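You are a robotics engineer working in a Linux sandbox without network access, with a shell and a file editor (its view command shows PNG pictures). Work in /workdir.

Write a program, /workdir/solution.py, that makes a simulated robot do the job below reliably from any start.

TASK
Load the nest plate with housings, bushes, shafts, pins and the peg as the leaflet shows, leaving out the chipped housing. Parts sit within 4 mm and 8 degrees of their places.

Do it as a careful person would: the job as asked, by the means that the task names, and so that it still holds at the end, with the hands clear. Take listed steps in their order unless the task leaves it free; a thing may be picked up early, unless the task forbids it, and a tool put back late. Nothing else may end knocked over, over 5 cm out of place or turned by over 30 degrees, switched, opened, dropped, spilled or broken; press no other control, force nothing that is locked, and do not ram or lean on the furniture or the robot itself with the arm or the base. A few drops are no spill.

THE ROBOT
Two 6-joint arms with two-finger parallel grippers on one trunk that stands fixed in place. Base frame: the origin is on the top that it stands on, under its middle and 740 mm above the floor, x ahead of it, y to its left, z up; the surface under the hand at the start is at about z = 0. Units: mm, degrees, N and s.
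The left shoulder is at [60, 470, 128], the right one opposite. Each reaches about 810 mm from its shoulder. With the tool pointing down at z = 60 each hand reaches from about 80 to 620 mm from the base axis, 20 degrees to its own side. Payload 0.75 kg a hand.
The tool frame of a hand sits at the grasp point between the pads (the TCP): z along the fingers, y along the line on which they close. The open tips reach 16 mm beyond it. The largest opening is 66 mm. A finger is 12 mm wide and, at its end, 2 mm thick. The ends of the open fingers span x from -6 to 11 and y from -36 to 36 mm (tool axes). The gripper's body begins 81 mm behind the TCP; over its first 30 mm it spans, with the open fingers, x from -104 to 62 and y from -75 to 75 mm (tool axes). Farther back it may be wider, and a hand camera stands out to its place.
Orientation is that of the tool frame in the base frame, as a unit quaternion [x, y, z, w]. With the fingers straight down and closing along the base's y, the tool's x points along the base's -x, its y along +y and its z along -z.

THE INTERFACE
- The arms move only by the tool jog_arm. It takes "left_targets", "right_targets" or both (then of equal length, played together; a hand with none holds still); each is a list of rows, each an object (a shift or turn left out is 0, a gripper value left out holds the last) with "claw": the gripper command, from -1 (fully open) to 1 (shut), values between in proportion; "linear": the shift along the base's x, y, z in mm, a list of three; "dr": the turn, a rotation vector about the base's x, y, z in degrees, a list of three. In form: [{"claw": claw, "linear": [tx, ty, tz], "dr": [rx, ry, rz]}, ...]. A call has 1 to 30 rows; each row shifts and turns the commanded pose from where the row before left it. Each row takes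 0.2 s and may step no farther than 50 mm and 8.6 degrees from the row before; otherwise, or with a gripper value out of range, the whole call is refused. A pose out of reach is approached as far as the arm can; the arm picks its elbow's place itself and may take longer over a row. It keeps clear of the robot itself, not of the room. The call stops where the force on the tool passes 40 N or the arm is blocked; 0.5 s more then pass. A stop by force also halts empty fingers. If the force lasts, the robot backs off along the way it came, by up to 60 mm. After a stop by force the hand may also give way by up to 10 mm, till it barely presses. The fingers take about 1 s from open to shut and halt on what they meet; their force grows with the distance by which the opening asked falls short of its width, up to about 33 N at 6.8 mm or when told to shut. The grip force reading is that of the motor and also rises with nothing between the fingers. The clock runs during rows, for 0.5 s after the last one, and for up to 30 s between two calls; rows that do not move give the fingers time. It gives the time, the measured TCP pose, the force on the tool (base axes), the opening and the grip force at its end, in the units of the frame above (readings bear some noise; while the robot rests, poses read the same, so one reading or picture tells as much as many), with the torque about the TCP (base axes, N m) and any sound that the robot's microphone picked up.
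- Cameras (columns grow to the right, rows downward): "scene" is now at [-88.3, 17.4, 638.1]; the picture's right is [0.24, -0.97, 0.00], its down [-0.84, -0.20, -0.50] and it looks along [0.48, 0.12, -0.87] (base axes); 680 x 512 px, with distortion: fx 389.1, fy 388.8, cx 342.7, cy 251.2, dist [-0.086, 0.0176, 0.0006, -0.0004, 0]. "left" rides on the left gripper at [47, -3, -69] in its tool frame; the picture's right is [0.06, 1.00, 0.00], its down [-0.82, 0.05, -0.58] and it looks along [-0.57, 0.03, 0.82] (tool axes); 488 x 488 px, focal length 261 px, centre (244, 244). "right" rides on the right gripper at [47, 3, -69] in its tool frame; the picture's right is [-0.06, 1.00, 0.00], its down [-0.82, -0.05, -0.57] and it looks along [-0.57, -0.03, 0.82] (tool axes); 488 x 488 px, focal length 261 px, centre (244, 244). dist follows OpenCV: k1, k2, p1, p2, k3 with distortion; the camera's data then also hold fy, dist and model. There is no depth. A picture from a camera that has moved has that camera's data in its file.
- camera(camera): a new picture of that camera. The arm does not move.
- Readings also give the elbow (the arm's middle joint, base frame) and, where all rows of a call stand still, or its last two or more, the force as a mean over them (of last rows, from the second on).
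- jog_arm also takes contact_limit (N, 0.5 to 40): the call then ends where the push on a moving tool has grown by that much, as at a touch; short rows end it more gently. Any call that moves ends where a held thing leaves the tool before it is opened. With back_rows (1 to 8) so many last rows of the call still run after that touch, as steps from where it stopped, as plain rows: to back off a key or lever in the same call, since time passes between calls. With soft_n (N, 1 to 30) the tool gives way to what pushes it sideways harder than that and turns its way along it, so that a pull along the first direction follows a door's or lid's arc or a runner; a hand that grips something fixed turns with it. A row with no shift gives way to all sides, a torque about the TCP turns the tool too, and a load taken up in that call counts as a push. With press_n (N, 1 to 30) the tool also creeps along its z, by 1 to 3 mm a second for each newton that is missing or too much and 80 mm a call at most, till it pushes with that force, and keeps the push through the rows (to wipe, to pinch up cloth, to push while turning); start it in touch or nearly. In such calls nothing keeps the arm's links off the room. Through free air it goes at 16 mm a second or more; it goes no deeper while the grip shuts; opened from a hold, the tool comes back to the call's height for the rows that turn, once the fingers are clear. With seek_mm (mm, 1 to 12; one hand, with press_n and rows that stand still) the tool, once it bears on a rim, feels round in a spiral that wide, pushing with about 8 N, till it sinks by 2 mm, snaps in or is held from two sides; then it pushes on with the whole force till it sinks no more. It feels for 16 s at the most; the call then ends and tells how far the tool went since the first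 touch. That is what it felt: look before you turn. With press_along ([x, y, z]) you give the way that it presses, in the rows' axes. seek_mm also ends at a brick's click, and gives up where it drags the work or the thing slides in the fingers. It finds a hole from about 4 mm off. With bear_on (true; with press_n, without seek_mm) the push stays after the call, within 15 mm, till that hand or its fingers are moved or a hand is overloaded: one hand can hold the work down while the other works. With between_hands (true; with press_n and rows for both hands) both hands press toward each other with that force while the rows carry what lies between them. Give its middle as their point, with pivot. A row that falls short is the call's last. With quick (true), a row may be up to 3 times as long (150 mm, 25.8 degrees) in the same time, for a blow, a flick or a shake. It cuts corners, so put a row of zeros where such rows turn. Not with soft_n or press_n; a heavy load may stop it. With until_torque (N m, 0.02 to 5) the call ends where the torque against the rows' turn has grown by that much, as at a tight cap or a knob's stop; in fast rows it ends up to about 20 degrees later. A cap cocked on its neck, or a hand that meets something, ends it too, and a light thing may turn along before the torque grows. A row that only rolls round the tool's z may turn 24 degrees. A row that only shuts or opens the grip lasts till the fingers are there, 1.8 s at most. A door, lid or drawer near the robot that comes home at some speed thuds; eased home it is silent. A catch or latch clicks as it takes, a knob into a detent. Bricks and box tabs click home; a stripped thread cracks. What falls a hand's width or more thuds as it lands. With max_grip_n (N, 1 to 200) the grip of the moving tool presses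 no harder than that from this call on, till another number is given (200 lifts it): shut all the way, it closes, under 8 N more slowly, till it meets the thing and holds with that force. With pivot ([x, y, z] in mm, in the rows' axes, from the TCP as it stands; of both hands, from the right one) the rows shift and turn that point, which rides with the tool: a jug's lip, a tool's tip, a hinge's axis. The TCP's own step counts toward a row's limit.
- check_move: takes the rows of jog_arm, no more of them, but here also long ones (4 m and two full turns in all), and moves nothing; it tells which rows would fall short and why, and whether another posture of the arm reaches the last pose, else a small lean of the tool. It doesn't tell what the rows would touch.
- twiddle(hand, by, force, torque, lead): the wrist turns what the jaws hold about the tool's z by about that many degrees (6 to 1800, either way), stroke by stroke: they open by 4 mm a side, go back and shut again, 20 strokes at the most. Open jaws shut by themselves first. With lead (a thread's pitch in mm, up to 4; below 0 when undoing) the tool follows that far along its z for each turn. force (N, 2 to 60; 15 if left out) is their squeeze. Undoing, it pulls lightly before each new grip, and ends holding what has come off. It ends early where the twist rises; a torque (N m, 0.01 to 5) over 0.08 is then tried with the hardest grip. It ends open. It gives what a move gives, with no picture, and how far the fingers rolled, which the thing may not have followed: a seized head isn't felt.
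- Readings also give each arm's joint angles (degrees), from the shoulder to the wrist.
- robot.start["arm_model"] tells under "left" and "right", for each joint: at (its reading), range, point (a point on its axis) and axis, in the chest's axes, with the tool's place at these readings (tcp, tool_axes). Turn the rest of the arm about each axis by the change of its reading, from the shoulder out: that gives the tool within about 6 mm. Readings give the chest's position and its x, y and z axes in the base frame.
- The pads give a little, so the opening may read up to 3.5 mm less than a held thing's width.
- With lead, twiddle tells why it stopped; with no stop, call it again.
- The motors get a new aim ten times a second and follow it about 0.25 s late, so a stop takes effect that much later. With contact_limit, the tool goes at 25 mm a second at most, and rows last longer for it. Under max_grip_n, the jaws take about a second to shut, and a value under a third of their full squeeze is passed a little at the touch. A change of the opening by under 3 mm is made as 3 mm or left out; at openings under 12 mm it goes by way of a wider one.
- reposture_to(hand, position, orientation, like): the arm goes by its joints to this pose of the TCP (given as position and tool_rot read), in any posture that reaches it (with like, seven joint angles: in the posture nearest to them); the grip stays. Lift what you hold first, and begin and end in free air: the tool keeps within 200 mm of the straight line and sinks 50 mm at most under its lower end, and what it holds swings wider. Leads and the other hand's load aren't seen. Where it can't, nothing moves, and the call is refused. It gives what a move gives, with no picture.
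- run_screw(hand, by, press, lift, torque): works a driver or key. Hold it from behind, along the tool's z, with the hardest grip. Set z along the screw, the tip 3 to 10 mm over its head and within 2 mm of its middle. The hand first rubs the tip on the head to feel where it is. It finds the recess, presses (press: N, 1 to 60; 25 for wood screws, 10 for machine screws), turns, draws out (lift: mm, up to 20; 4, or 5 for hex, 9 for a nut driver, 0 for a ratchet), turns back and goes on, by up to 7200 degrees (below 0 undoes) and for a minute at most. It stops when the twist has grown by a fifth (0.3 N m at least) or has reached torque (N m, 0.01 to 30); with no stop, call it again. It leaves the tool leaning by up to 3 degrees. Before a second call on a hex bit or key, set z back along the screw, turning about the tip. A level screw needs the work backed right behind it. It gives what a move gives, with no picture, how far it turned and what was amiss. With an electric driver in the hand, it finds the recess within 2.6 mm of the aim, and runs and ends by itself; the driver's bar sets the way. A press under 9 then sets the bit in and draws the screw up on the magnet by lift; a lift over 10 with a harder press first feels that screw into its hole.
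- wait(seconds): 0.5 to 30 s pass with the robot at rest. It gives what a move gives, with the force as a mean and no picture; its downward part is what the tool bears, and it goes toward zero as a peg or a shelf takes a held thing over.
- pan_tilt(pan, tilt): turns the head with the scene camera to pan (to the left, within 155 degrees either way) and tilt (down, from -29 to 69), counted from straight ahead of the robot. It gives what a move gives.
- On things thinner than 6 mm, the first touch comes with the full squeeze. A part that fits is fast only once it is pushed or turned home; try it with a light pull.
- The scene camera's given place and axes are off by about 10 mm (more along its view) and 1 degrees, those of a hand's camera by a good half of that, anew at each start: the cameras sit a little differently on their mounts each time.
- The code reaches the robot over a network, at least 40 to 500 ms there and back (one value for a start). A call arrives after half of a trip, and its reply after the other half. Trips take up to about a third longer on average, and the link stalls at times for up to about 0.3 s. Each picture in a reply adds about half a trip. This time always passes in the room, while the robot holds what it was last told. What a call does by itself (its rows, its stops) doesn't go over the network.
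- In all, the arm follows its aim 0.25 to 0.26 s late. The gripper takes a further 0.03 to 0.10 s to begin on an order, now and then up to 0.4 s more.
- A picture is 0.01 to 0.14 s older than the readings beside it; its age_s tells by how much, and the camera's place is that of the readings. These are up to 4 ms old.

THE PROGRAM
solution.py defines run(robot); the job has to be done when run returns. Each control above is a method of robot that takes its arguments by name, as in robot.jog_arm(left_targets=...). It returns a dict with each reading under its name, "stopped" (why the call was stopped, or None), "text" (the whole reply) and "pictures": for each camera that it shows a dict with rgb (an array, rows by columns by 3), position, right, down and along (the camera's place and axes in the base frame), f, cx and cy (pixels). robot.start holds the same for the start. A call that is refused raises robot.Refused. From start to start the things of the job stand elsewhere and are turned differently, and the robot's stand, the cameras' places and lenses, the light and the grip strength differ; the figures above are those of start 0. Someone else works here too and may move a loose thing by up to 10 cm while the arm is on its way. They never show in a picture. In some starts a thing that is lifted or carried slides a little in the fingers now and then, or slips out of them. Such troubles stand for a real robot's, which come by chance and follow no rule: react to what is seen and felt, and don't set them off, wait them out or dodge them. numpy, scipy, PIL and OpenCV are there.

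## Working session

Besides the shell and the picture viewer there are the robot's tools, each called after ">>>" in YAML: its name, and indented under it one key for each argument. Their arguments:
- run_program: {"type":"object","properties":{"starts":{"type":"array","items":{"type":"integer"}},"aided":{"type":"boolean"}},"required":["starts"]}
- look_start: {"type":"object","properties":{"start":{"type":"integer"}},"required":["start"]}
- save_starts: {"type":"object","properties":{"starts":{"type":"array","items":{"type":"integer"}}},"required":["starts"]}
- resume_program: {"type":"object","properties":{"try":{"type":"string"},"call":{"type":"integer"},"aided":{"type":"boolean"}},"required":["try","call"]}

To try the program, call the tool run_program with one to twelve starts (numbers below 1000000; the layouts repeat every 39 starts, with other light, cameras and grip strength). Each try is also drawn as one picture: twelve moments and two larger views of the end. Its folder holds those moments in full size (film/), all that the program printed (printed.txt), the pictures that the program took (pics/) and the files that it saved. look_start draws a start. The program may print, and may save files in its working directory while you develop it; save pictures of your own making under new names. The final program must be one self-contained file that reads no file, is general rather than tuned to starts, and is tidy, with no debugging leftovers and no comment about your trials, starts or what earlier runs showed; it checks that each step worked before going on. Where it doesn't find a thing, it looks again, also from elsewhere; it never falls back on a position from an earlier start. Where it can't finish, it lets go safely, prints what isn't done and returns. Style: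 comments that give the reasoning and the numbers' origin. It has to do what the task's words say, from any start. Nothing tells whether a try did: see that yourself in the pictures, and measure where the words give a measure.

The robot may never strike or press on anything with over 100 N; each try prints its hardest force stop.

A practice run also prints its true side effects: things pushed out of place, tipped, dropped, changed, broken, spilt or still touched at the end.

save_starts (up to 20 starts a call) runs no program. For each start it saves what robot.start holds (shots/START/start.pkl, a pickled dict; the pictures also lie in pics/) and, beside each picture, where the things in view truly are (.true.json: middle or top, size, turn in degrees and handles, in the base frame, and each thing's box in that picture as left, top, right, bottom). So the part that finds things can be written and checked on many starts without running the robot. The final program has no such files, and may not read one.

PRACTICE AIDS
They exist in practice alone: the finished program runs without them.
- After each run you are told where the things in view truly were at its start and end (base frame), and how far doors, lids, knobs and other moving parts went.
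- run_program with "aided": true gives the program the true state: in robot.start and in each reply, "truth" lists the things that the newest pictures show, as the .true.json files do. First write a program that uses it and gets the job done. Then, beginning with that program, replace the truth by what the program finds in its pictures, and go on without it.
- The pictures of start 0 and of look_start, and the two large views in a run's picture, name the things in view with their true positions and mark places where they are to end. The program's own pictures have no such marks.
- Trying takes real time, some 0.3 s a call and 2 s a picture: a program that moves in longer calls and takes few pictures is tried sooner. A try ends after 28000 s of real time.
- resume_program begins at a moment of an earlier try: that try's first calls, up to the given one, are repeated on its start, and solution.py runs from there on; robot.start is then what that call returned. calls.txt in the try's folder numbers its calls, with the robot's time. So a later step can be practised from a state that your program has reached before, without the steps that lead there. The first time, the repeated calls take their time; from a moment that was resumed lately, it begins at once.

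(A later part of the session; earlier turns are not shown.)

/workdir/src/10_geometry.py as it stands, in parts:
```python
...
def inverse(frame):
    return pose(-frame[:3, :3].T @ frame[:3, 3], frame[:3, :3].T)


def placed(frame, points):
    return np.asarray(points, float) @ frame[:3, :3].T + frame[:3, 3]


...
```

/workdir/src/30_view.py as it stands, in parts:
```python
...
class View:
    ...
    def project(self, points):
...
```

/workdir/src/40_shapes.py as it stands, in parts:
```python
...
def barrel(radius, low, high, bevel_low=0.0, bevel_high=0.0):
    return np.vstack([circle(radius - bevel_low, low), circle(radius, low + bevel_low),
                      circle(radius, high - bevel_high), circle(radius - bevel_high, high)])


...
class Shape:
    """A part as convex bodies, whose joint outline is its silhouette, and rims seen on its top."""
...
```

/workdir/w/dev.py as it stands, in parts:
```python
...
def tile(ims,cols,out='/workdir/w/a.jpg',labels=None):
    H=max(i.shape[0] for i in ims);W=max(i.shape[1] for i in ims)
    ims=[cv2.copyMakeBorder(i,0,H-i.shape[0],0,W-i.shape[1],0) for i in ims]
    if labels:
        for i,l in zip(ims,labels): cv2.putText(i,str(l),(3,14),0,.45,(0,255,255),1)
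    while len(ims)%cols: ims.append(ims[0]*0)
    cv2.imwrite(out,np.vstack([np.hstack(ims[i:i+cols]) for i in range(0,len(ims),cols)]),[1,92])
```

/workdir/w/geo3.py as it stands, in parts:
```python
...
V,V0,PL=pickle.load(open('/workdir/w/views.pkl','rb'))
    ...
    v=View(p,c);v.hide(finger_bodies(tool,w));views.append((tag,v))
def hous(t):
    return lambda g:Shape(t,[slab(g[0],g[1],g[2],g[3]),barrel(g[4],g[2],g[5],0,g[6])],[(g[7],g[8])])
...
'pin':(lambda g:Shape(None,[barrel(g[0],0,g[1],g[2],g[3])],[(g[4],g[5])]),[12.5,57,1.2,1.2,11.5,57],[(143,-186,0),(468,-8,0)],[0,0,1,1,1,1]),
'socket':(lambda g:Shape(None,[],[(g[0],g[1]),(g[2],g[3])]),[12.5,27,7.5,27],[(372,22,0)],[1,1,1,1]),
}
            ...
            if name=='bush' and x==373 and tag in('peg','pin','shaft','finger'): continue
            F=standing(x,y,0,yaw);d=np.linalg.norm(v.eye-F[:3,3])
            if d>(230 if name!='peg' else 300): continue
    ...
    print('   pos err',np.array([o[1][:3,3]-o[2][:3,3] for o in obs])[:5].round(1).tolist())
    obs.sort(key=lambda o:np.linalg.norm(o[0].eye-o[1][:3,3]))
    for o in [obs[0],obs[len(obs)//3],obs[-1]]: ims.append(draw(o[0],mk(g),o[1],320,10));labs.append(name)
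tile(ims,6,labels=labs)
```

View /workdir/w/a.jpg

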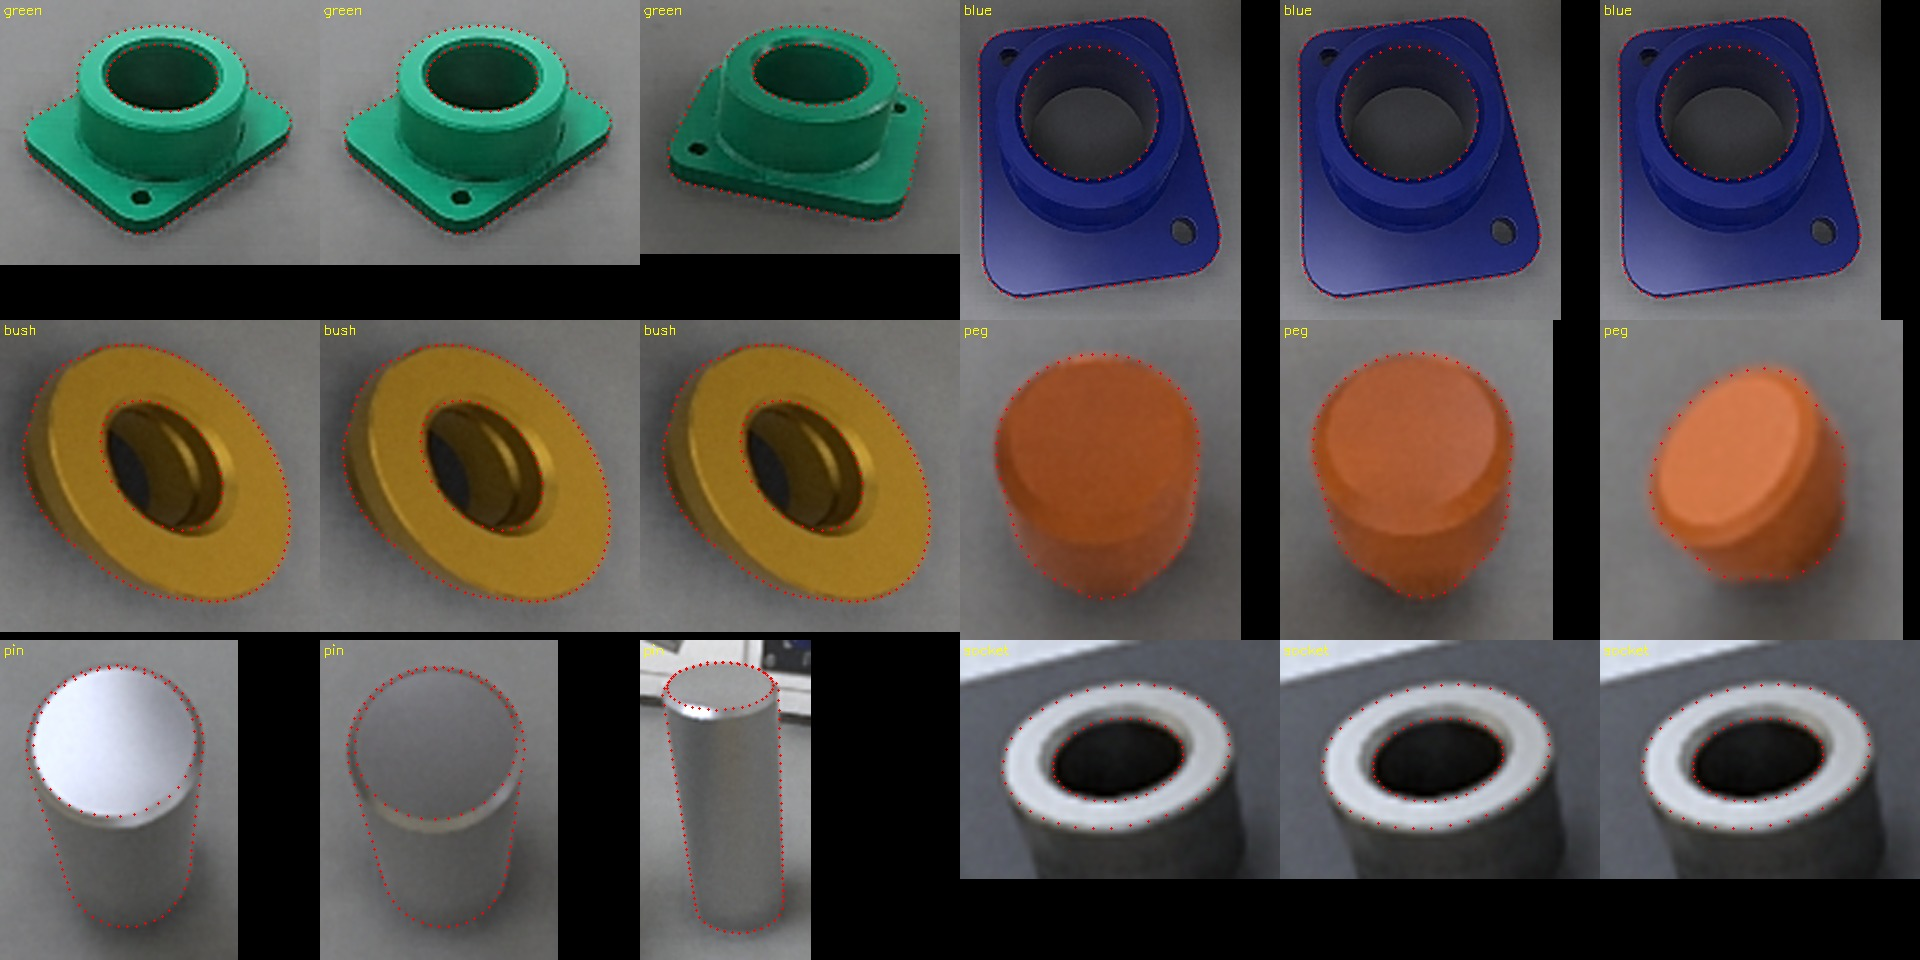

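```bash
cd /workdir; sed -i 's/F=standing(x,y,0,yaw);d=/F=standing(x+y*.009-1,y-x*.009-1.8,0,yaw-.5);d=/; s/\[(372,22,0)\]/[(368,22.5,0)]/' w/geo3.py
cat >> w/geo3.py <<'E'
E
python3 - <<'E'
s=open('/workdir/w/geo3.py').read()
s=s.replace("'socket':(lambda","'shaft':(lambda g:Shape(None,[barrel(g[0],g[6],g[1],0,g[3])],[(g[4],g[5])]),[8,71,1,1.2,7,71,20],[(282,-190,0),(280,-134,0)],[1,0,0,1,1,1,1]),\n'socket':(lambda")
s=s.replace("    obs.sort(","    if name=='socket': print(np.array([placed(inverse(PL['005_start78']),o[1][:3,3]) for o in obs]).mean(0))\n    obs.sort(")
s=s.replace("for o in [obs[0],obs[len(obs)//3],obs[-1]]","for o in [obs[0],obs[len(obs)//3]]")
open('/workdir/w/geo3.py','w').write(s)
E
python3 w/geo3.py green blue bush peg pin shaft socket
cat > w/geo4.py <<'E'
exec(open('/workdir/w/geo3.py').read().split("def hous")[0])
ims=[]
for z in (20,):
  for tag,v in [x for x in views if x[0]=='shaft'][1:]:
    X,Y=np.meshgrid(np.arange(370,230,-1/3),np.arange(-90,-290,-1/3),indexing='ij')
    uv=v.project(np.stack([X,Y,X*0+z],-1)).astype(np.float32)
    im=cv2.remap(np.clip(v.rgb,0,255).astype(np.uint8),uv[...,0],uv[...,1],cv2.INTER_CUBIC)[:,:,::-1].copy()
    for x in range(240,370,20): cv2.line(im,(0,(370-x)*3),(600,(370-x)*3),(0,0,200),1);cv2.putText(im,str(x),(0,(370-x)*3),0,.4,(0,0,255))
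    for y in range(-280,-90,20): cv2.line(im,((-90-y)*3,0),((-90-y)*3,420),(0,0,200),1);cv2.putText(im,str(y),((-90-y)*3,10),0,.4,(0,0,255))
    ims.append(im)
tile(ims,2,'/workdir/w/b.jpg')
E
python3 w/geo4.py
```

```text
green 5 [57.54 47.18  4.81  7.93 20.29 20.    1.01 13.27 18.61] sd [0.16 0.15 0.23 0.16 0.17 0.   0.32 0.04 0.15] support 0.99
   pos err [[0.3, -1.3, 0.1], [-0.6, -0.1, 0.2], [-0.5, 0.5, -0.1], [-0.3, 0.6, -0.2], [-1.6, 1.4, -0.2]]
blue 4 [58.41 48.21  3.46  8.28 18.36 23.    1.74 13.55 20.54] sd [0.26 0.21 0.46 0.14 0.25 0.   0.58 0.05 0.34] support 0.99
   pos err [[-0.2, 1.6, 0.0], [-0.2, 1.6, 0.0], [-0.3, 1.5, 0.0], [-1.0, 0.4, -0.1]]
bush 5 [12.37 14.24  0.4  16.77 22.    0.55  9.36 22.2 ] sd [0.25 0.56 0.71 0.08 0.   0.48 0.05 0.47] support 0.88
   pos err [[-1.0, 0.9, 0.1], [-1.8, -0.4, 0.1], [-1.7, -0.7, 0.1], [-1.3, -0.7, -0.1], [-2.9, -0.2, 0.0]]
peg 6 [ 6.7  14.63  0.88 10.71 34.    1.53  1.63] sd [0.14 1.43 0.5  0.05 0.   0.34 1.43] support 0.99
   pos err [[-1.2, -0.3, 0.0], [-1.1, -0.9, -0.0], [-0.7, -1.1, 0.0], [0.3, -0.7, -0.1], [0.9, -0.0, -0.1]]
pin 4 [12.5  57.    0.79  1.49 11.32 56.77] sd [0.   0.   0.33 0.12 0.03 0.12] support 0.83
   pos err [[-0.3, -0.2, 0.1], [-0.8, -0.4, -0.1], [-0.5, -0.8, -0.2], [-1.8, -0.4, -0.5]]
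shaft 5 [ 7.8  71.    1.    1.19  6.94 71.08 19.05] sd [0.02 0.   0.   0.11 0.04 0.1  0.15] support 0.79
   pos err [[-0.3, -0.1, 0.0], [-0.4, -0.0, 0.0], [-0.1, -0.0, -0.1], [-0.2, -0.5, 0.0], [-0.5, -0.4, -0.0]]
socket 12 [12.66 28.48  7.5  27.63] sd [0.07 0.63 0.05 0.64] support 0.92
   pos err [[-0.4, -4.8, -0.0], [-1.4, -4.8, -0.0], [-0.1, -3.7, 0.3], [-0.3, -3.1, 0.0], [-1.0, -2.8, -0.1]]
[  43.94 -158.19  -14.99]
```

View /workdir/w/b.jpg

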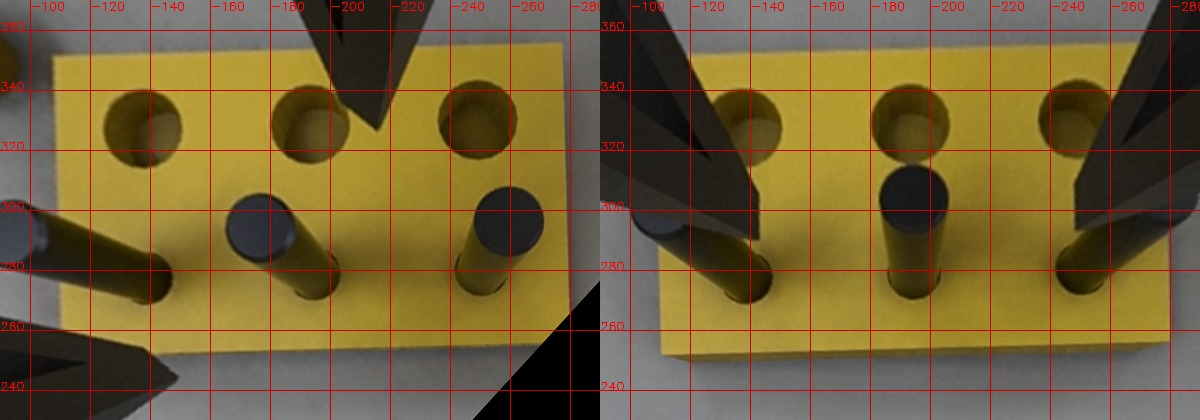

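```bash
cd /workdir && ls -la . src w
```

```text
.:
total 48
drwxr-xr-x  8 agent agent 4096 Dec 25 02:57 .
drwxr-xr-x 22 root  root  4096 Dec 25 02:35 ..
-rw-r--r--  1 agent agent  167 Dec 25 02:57 build.py
drwxr-xr-x  2 agent agent 4096 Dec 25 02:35 pics
drwxr-xr-x  8 agent agent 4096 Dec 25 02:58 runs
drwxr-xr-x 41 agent agent 4096 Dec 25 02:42 shots
-rw-r--r--  1 agent agent 7844 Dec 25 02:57 solution.py
drwxr-xr-x  2 agent agent 4096 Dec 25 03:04 src
drwxr-xr-x  3 agent agent 4096 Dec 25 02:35 start0
drwxr-xr-x  2 agent agent 4096 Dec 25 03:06 w

src:
total 32
drwxr-xr-x 2 agent agent 4096 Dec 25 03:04 .
drwxr-xr-x 8 agent agent 4096 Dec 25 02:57 ..
-rw-r--r-- 1 agent agent 2366 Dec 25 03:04 10_geometry.py
-rw-r--r-- 1 agent agent 1945 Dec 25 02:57 20_arm.py
-rw-r--r-- 1 agent agent 7945 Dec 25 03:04 30_view.py
-rw-r--r-- 1 agent agent 5619 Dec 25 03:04 40_shapes.py

w:
total 293820
drwxr-xr-x 2 agent agent      4096 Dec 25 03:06 .
drwxr-xr-x 8 agent agent      4096 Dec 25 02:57 ..
-rw-r--r-- 1 agent agent    214527 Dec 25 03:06 a.jpg
-rw-r--r-- 1 agent agent    119309 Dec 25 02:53 ac.pkl
-rw-r--r-- 1 agent agent      1117 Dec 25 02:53 armcal.py
-rw-r--r-- 1 agent agent      2982 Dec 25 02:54 armcal2.py
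-rw-r--r-- 1 agent agent    106493 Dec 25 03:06 b.jpg
-rw-r--r-- 1 agent agent    643424 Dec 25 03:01 c.jpg
-rw-r--r-- 1 agent agent      1333 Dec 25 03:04 dev.py
-rw-r--r-- 1 agent agent      3565 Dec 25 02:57 ex1.py
-rw-r--r-- 1 agent agent      1679 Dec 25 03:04 geo.py
-rw-r--r-- 1 agent agent       785 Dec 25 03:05 geo2.py
-rw-r--r-- 1 agent agent      4208 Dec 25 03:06 geo3.py
-rw-r--r-- 1 agent agent       725 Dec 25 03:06 geo4.py
-rw-r--r-- 1 agent agent      1352 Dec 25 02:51 kin.py
-rw-r--r-- 1 agent agent     54624 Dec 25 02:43 lay.png
-rw-r--r-- 1 agent agent      1457 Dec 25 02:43 layouts.py
-rw-r--r-- 1 agent agent    598585 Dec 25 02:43 m0.jpg
-rw-r--r-- 1 agent agent    601258 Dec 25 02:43 m1.jpg
-rw-r--r-- 1 agent agent    629966 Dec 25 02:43 m2.jpg
-rw-r--r-- 1 agent agent    630689 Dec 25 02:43 m3.jpg
-rw-r--r-- 1 agent agent    231362 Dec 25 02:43 m4.jpg
-rw-r--r-- 1 agent agent       444 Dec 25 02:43 mont.py
-rw-r--r-- 1 agent agent 131026685 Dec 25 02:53 pc.pkl
-rw-r--r-- 1 agent agent      4692 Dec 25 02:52 platecal.py
-rw-r--r-- 1 agent agent      1022 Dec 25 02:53 platecal2.py
-rw-r--r-- 1 agent agent       700 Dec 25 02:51 sheet.py
-rw-r--r-- 1 agent agent 165915188 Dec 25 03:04 views.pkl
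-rw-r--r-- 1 agent agent      1285 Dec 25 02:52 vis.py
```

```bash
cd /workdir && cat build.py && for f in src/*.py; do echo "#### $f"; cat $f; done
```

```text
import sys,glob
parts=sorted(glob.glob('/workdir/src/*.py'))+sys.argv[1:]
open('/workdir/solution.py','w').write(''.join(open(p).read() for p in parts).rstrip()+'\n')
#### src/10_geometry.py
import collections
import copy

import cv2
import numpy as np
from scipy.ndimage import gaussian_filter1d, map_coordinates
from scipy.optimize import least_squares
from scipy.spatial.transform import Rotation

# ---------------------------------------------------------------- poses
# A pose is a 4 x 4 matrix; lengths are in mm and angles in degrees.

UP = np.array([0.0, 0.0, 1.0])


def pose(position=(0, 0, 0), rotation=np.eye(3)):
    matrix = np.eye(4)
    matrix[:3, :3], matrix[:3, 3] = rotation, position
    return matrix


def about_y(angle):
    c, s = np.cos(np.radians(angle)), np.sin(np.radians(angle))
    return np.array([[c, 0, s], [0, 1, 0], [-s, 0, c]])


def about_z(angle):
    c, s = np.cos(np.radians(angle)), np.sin(np.radians(angle))
    return np.array([[c, -s, 0], [s, c, 0], [0, 0, 1]])


def turned(vector):
    return cv2.Rodrigues(np.radians(np.array(vector, float)))[0]


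def turn_of(rotation):
    return Rotation.from_matrix(rotation).as_rotvec(degrees=True)


def inverse(frame):
    return pose(-frame[:3, :3].T @ frame[:3, 3], frame[:3, :3].T)


def placed(frame, points):
    return np.asarray(points, float) @ frame[:3, :3].T + frame[:3, 3]


def nudged(frame, step):
    """The pose shifted by step[:3] and turned by step[3:], both in its own axes."""
    return frame @ pose(step[:3], turned(step[3:]))


def step_between(a, b):
    """The step that nudges pose a into pose b."""
    relative = inverse(a) @ b
    return np.r_[relative[:3, 3], turn_of(relative[:3, :3])]


def shifted(frame, shift):
    return pose(frame[:3, 3] + shift, frame[:3, :3])


def standing(x, y, z=0.0, yaw=0.0):
    return pose((x, y, z), about_z(yaw))


def bearing(vector):
    return np.degrees(np.arctan2(vector[1], vector[0]))


def yaw_of(frame):
    return bearing(frame[:3, 0])


def lean_of(frame):
    return np.degrees(np.arccos(np.clip(frame[2, 2], -1, 1)))


def wrapped(angle, period=360.0):
    return (angle + period / 2) % period - period / 2


def apart(a, b):
    """Distance of two poses as seen from above."""
    return np.linalg.norm(a[:2, 3] - b[:2, 3])


def hand_pose(position, heading, tilt=0.0):
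    """Fingers down, the camera looking toward heading, the tips swung that way by tilt."""
    return pose(position, about_z(heading) @ about_y(180 - tilt))


def heading_of(hand):
    return bearing(hand[:3, 1]) - 90


#### src/20_arm.py
# ---------------------------------------------------------------- arms

# Link lengths and joint ranges, as robot.start["arm_model"] gives them.
UPPER_ARM, FOREARM, HAND = np.array([60.0, 0.0, 300.0]), 300.0, 199.7
JOINT_LOW = np.array([-175, -104, 2, -175, -105, -175.0])
JOINT_HIGH = np.array([175, 70, 178, 175, 126, 175.0])
OPEN = 66.0
# Measured: friction holds each joint this far behind its command while it moves slowly.
PLAY = np.array([0.42, 0.62, 0.55, 0.8, 0.7, 0.5])


def forward(shoulder, joints):
    """Tool pose for the six joint angles."""
    frame = about_z(joints[0]) @ about_y(joints[1])
    elbow = shoulder + frame @ UPPER_ARM
    frame = frame @ about_y(joints[2])
    wrist = elbow + FOREARM * frame[:, 2]
    frame = frame @ about_z(joints[3]) @ about_y(joints[4]) @ about_z(joints[5])
    return pose(wrist + HAND * frame[:, 2], frame)


def backward(shoulder, tool):
    """Joint angles (elbow up) for a tool pose; beyond reach, those of the stretched arm."""
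    wrist = tool[:3, 3] - HAND * tool[:3, 2] - shoulder
    upper, crank = np.linalg.norm(UPPER_ARM), np.arctan2(UPPER_ARM[0], UPPER_ARM[2])
    bend = np.arccos(np.clip((wrist @ wrist - upper ** 2 - FOREARM ** 2) / (2 * upper * FOREARM), -1, 1))
    lift = (np.arctan2(np.hypot(*wrist[:2]), wrist[2])
            - np.arctan2(FOREARM * np.sin(bend), upper + FOREARM * np.cos(bend)))
    arm = np.r_[bearing(wrist), np.degrees([lift - crank, bend + crank])]
    rest = (about_z(arm[0]) @ about_y(arm[1] + arm[2])).T @ tool[:3, :3]
    return np.r_[arm, bearing(rest[:, 2]), lean_of(rest), bearing([-rest[2, 0], rest[2, 1]])]


def read_pose(reading, side):
    return pose(reading[side + "_position"], Rotation.from_quat(reading[side + "_tool_rot"]).as_matrix())


def camera_pose(picture):
    axes = np.array([picture["right"], picture["down"], picture["along"]], float).T
    return pose(picture["position"], Rotation.from_matrix(axes).as_matrix())


#### src/30_view.py
# ---------------------------------------------------------------- pictures

# Hue, its tolerance (degrees) and least saturation of the coloured things, after white balance.
TINTS = {"green": (155, 28, 0.30), "blue": (234, 26, 0.28), "brass": (41, 13, 0.42), "orange": (17, 13, 0.48)}
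# What changes across an edge, going outward: it gets lighter, the tint ends, or anything at all.
LIGHTER, TINT_ENDS, ANY = range(3)


def ramp(value, low, high):
    return np.clip((value - low) / (high - low), 0, 1)


def sample(image, pixels):
    """Image values at an array of pixel positions."""
    flat = pixels.reshape(-1, 2).T[::-1]
    planes = [map_coordinates(plane, flat, order=1, mode="nearest") for plane in np.atleast_3d(image).transpose(2, 0, 1)]
    return np.stack(planes, -1).reshape(pixels.shape[:-1] + image.shape[2:])


class View:
    """A picture with the true pose of its camera and a mask of what is hidden in it."""

    def __init__(self, picture, frame):
        self.frame = frame
        self.focal = np.array([picture["f"], picture.get("fy", picture["f"])])
        self.centre = np.array([picture["cx"], picture["cy"]])
        self.distortion = np.array(picture.get("dist", np.zeros(5)), float)
        rgb = picture["rgb"].astype(np.float32)
        # Bench, board and floor are grey and fill most of any picture: they set colour and brightness.
        coarse = rgb[::4, ::4].reshape(-1, 3)
        level = coarse.mean(1)
        grey = (level > np.percentile(level, 45)) & (np.ptp(coarse, axis=1) < 0.3 * level)
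        self.rgb = rgb * np.float32(128 / np.median(coarse[grey] if grey.any() else coarse + 1, axis=0))
        self.hsv = cv2.cvtColor(cv2.GaussianBlur(self.rgb, (0, 0), 0.7) / 255, cv2.COLOR_RGB2HSV)
        self.hidden = np.zeros(rgb.shape[:2], np.uint8)

    @property
    def eye(self):
        return self.frame[:3, 3]

    def project(self, points):
        local = (np.asarray(points, float) - self.eye) @ self.frame[:3, :3]
        flat = local[..., :2] / np.maximum(local[..., 2:], 1.0)
        if self.distortion.any():
            k1, k2, p1, p2, k3 = self.distortion
            x, y = flat[..., 0], flat[..., 1]
            r = np.minimum(x * x + y * y, 4.0)
            gain = 1 + r * (k1 + r * (k2 + r * k3))
            flat = np.stack([x * gain + 2 * p1 * x * y + p2 * (r + 2 * x * x),
                             y * gain + p1 * (r + 2 * y * y) + 2 * p2 * x * y], -1)
        return flat * self.focal + self.centre

    def on_level(self, pixels, height):
        """Where the pixels' rays meet a level plane; far off for rays that don't."""
        flat = cv2.undistortPoints(((np.reshape(pixels, (-1, 1, 2)) - self.centre) / self.focal),
                                   np.eye(3), self.distortion)[:, 0]
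        rays = np.c_[flat, np.ones(len(flat))] @ self.frame[:3, :3].T
        return self.eye + rays * ((height - self.eye[2]) / np.minimum(rays[:, 2:], -1e-3))

    def shows(self, pixels):
        size = np.array(self.hidden.shape[::-1])
        index = np.clip(pixels, 0, size - 1).round().astype(int)
        inside = ((pixels > 3) & (pixels < size - 4)).all(-1)
        return inside & (self.hidden[index[..., 1], index[..., 0]] == 0)

    def hide(self, bodies, margin=2):
        """Mask convex bodies, each given by points in the base frame."""
        for points in bodies:
            points = points[(points - self.eye) @ self.frame[:3, 2] > 4]
            if len(points) > 2:
                hull = cv2.convexHull(self.project(points).round().astype(np.int32))
                cv2.fillConvexPoly(self.hidden, hull, 1)
                cv2.polylines(self.hidden, [hull], True, 1, 2 * margin + 1)

    def without(self, bodies, margin=2):
        """A copy of this view in which those bodies are masked as well."""
        view = copy.copy(self)
        view.hidden = self.hidden.copy()
        view.hide(bodies, margin)
        return view

    def tint(self, name):
        """How surely each pixel has that colour, from 0 to 1."""
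        hue, tolerance, saturation = TINTS[name]
        return (ramp(abs(wrapped(self.hsv[..., 0] - hue)), tolerance + 3, tolerance - 3)
                * ramp(self.hsv[..., 1], saturation - 0.08, saturation + 0.08)
                * ramp(self.hsv[..., 2], 0.05, 0.09)).astype(np.float32)

    def edges_near(self, pixels, normals, kinds, reach, tint):
        """Offset along its normal and strength of the best edge within reach of each pixel."""
        steps = np.arange(-reach - 2.5, reach + 2.6, 0.5)
        line = pixels[:, None] + normals[:, None] * steps[:, None]
        slope = 2 * gaussian_filter1d(sample(self.rgb, line), 1.3, axis=1, order=1, mode="nearest")
        response = np.sqrt((slope ** 2).mean(2))
        response[kinds == LIGHTER] = slope[kinds == LIGHTER].mean(2)
        peak = (response >= np.roll(response, 1, 1)) & (response > np.roll(response, -1, 1))
        worth = response * peak * (abs(steps) <= reach)
        if tint is not None:
            share = sample(tint, line)
            ends = np.clip(np.roll(share, 4, 1) - np.roll(share, -5, 1), 0, 1)
            worth = np.where((kinds == TINT_ENDS)[:, None], worth * ends, worth)
        # The root keeps a strong edge at the end of the reach from outbidding a fair one close by.
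        best = (np.sqrt(np.maximum(worth, 0)) * np.exp(-0.5 * (steps / reach) ** 2)).argmax(1).clip(1, len(steps) - 2)
        rows = np.arange(len(best))
        a, b, c = (response[rows, best + k] for k in (-1, 0, 1))
        return steps[best] + 0.25 * np.clip((a - c) / np.minimum(a - 2 * b + c, -1e-6), -2, 2), worth[rows, best]


def normals_of(view, frame, points, tangents):
    """Picture normals of a contour; they point outward if it runs anticlockwise seen from above."""
    along = view.project(placed(frame, points + 0.3 * tangents)) - view.project(placed(frame, points))
    return along[:, ::-1] * [-1, 1] / (np.linalg.norm(along, axis=1, keepdims=True) + 1e-9)


Fit = collections.namedtuple("Fit", "frame support count")


def fit(view, shape, guess, spread, reaches=(7, 4, 2.5, 2), pivot=0.0):
    """Pull a shape's edges onto those of the picture.

    spread tells how far the guess may be off in its own six axes, turning about a point at the
    height pivot. support is the share of the count visible edge points that found an edge.
    """
    tint = view.tint(shape.tint) if shape.tint else None
    lift, prior, step = pose((0, 0, pivot)), np.diag(1 / np.square(spread)), np.zeros(6)

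    def frame_at(change):
        return nudged(guess @ lift, change) @ inverse(lift)

    for reach in reaches:
        points, normals, kinds = shape.edges(view, frame_at(step))
        pixels = view.project(placed(frame_at(step), points))
        seen = view.shows(pixels) & view.shows(pixels + 2 * normals) & view.shows(pixels - 2 * normals)
        if seen.sum() < 8:
            return Fit(guess, 0.0, 0)
        points, normals, pixels = points[seen], normals[seen], pixels[seen]
        offsets, strength = view.edges_near(pixels, normals, kinds[seen], reach, tint)
        found = pixels + normals * offsets[:, None]

        def misses(change):
            return ((view.project(placed(frame_at(change), points)) - found) * normals).sum(1)

        # Neighbouring points err alike, so a long outline counts as 60 points of 0.5 pixels' scatter.
        trust = ramp(strength, 1.0, 5.0) * 4 * min(1.0, 60 / len(points))
        miss = misses(step)
        slopes = np.stack([(misses(step + 0.01 * axis) - miss) / 0.01 for axis in np.eye(6)], 1)
        for scale in np.array([0.7, 0.5, 0.35, 0.25, 0.25]) * reach:
            weighted = slopes.T * trust / (1 + (miss / scale) ** 2) ** 2
            change = -np.linalg.solve(weighted @ slopes + prior, weighted @ miss + prior @ step)
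            step, miss = step + change, miss + slopes @ change
    return Fit(frame_at(step), float(np.mean((abs(miss) < 1.1) & (strength > 2))), len(points))


#### src/40_shapes.py
# ---------------------------------------------------------------- shapes
# All sizes were measured in calibrated close-ups. A part's origin is the middle of its foot.


def circle(radius, height, count=40):
    angles = np.linspace(0, 2 * np.pi, count, endpoint=False)
    return np.c_[radius * np.cos(angles), radius * np.sin(angles), np.full(count, height)]


def barrel(radius, low, high, bevel_low=0.0, bevel_high=0.0):
    return np.vstack([circle(radius - bevel_low, low), circle(radius, low + bevel_low),
                      circle(radius, high - bevel_high), circle(radius - bevel_high, high)])


def slab(length, width, high, corner):
    ring = circle(corner, 0.0, 24) @ about_z(7.5).T
    ring[:, :2] += np.sign(ring[:, :2]) * [length / 2 - corner, width / 2 - corner]
    return np.vstack([ring, ring + high * UP])


def within_hull(hull, pixels, margin):
    sides = np.roll(hull, -1, 0) - hull
    outward = sides[:, ::-1] * [1, -1] / (np.linalg.norm(sides, axis=1, keepdims=True) + 1e-9)
    return (((pixels[:, None] - hull) * outward).sum(2) < margin).all(1)


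class Shape:
    """A part as convex bodies, whose joint outline is its silhouette, and rims seen on its top."""

    def __init__(self, tint, bodies, rims):
        self.tint, self.bodies, self.rims = tint, bodies, rims

    def bodies_at(self, frame):
        return [placed(frame, body) for body in self.bodies]

    def edges(self, view, frame):
        outlines = []
        for body in self.bodies:
            pixels = view.project(placed(frame, body))
            order = cv2.convexHull(pixels.astype(np.float32), returnPoints=False)[:, 0]
            outlines.append((body[order], pixels[order]))
        pieces = []
        for corners, hull in outlines:
            sides = np.roll(hull, -1, 0) - hull
            lengths = np.linalg.norm(sides, axis=1) + 1e-9
            ends = np.cumsum(lengths)
            marks = np.linspace(0, ends[-1], int(np.clip(ends[-1] / 3, 16, 110)), endpoint=False)
            side = np.searchsorted(ends, marks, "right")
            share = 1 - (ends[side] - marks) / lengths[side]
            points = corners[side] + (np.roll(corners, -1, 0) - corners)[side] * share[:, None]
            pixels = view.project(placed(frame, points))
            free = np.ones(len(points), bool)
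            for _, other in outlines:
                if other is not hull:
                    free &= ~within_hull(other, pixels, 0.3)
            normals = sides[side, ::-1] * [1, -1] / lengths[side, None]
            pieces.append((points[free], normals[free], np.full(free.sum(), TINT_ENDS if self.tint else ANY)))
        if placed(inverse(frame), view.eye)[2] > self.bodies[-1][:, 2].max() + 8:
            for radius, height in self.rims:
                points = circle(radius, height)
                pieces.append((points, normals_of(view, frame, points, np.cross(UP, points) / radius),
                               np.full(len(points), ANY)))
        return [np.concatenate(column) for column in zip(*pieces)]


class Plate:
    """The nest plate. Its origin is on its top, amid the pockets; x points to row A, y to column 1."""

    tint = None
    TOP, DEPTH = 15.0, 3.0
    POCKET = np.array([50.9, 60.9])
    NESTS = {row + column: np.array([x, y, 0.0]) for row, x in (("A", 43.15), ("B", -43.15))
             for column, y in (("1", 85.4), ("2", 0.0), ("3", -85.4))}
    CORNERS = np.array([[89.7, 138.0, 0], [-89.7, 138.0, 0], [-89.7, -191.5, 0], [89.7, -191.5, 0]])

    def __init__(self, empty=tuple(NESTS)):
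        self.empty = empty

    def edges(self, view, frame):
        eye = placed(inverse(frame), view.eye)
        points, tangents = [], []
        for name in self.empty:
            corners = self.NESTS[name] + np.c_[self.POCKET / 2 * [[1, 1], [1, -1], [-1, -1], [-1, 1]], np.zeros(4)]
            for a, b in zip(corners, np.roll(corners, -1, 0)):
                # Where the eye sees a pocket's wall, the light floor begins 1.8 mm lower.
                sunk = 1.8 * (np.cross(b - a, UP) @ (eye - a) > 0)
                points += list(np.linspace(a, b, 10)[1:-1] - sunk * UP)
                tangents += [b - a] * 8
        for a, b in zip(self.CORNERS, np.roll(self.CORNERS, -1, 0)):
            # The near sides show a striped flank; only the far ones stand clean against the bench.
            if np.cross(b - a, UP) @ (eye - a) < 0:
                points += list(np.linspace(a, b, 24)[2:-2])
                tangents += [b - a] * 20
        points, tangents = np.reshape(points, (-1, 3)), np.reshape(tangents, (-1, 3))
        tangents = tangents / np.linalg.norm(tangents, axis=1, keepdims=True)
        return points, normals_of(view, frame, points, tangents), np.full(len(points), LIGHTER)

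    def contrast(self, view, frames):
        """For each pose, how well light pockets in a dark sheet match the picture (-1 to 1)."""
        grid = np.array([[x, y, 0.0] for x in np.arange(-84, 85, 7) for y in np.arange(-182, 134, 9)])
        light = np.zeros(len(grid))
        for middle in self.NESTS.values():
            light += (abs(grid - middle)[:, :2] < self.POCKET / 2).all(1)
        brightness, scores = np.minimum(view.rgb.mean(2), 150), []
        for frame in frames:
            pixels = view.project(placed(frame, grid))
            seen = view.shows(pixels)
            index = pixels[seen].round().astype(int)
            enough = light[seen].sum() > 60 and (1 - light[seen]).sum() > 60
            scores.append(np.corrcoef(brightness[index[:, 1], index[:, 0]], light[seen])[0, 1] if enough else -1)
        return np.nan_to_num(scores, nan=-1.0)
```

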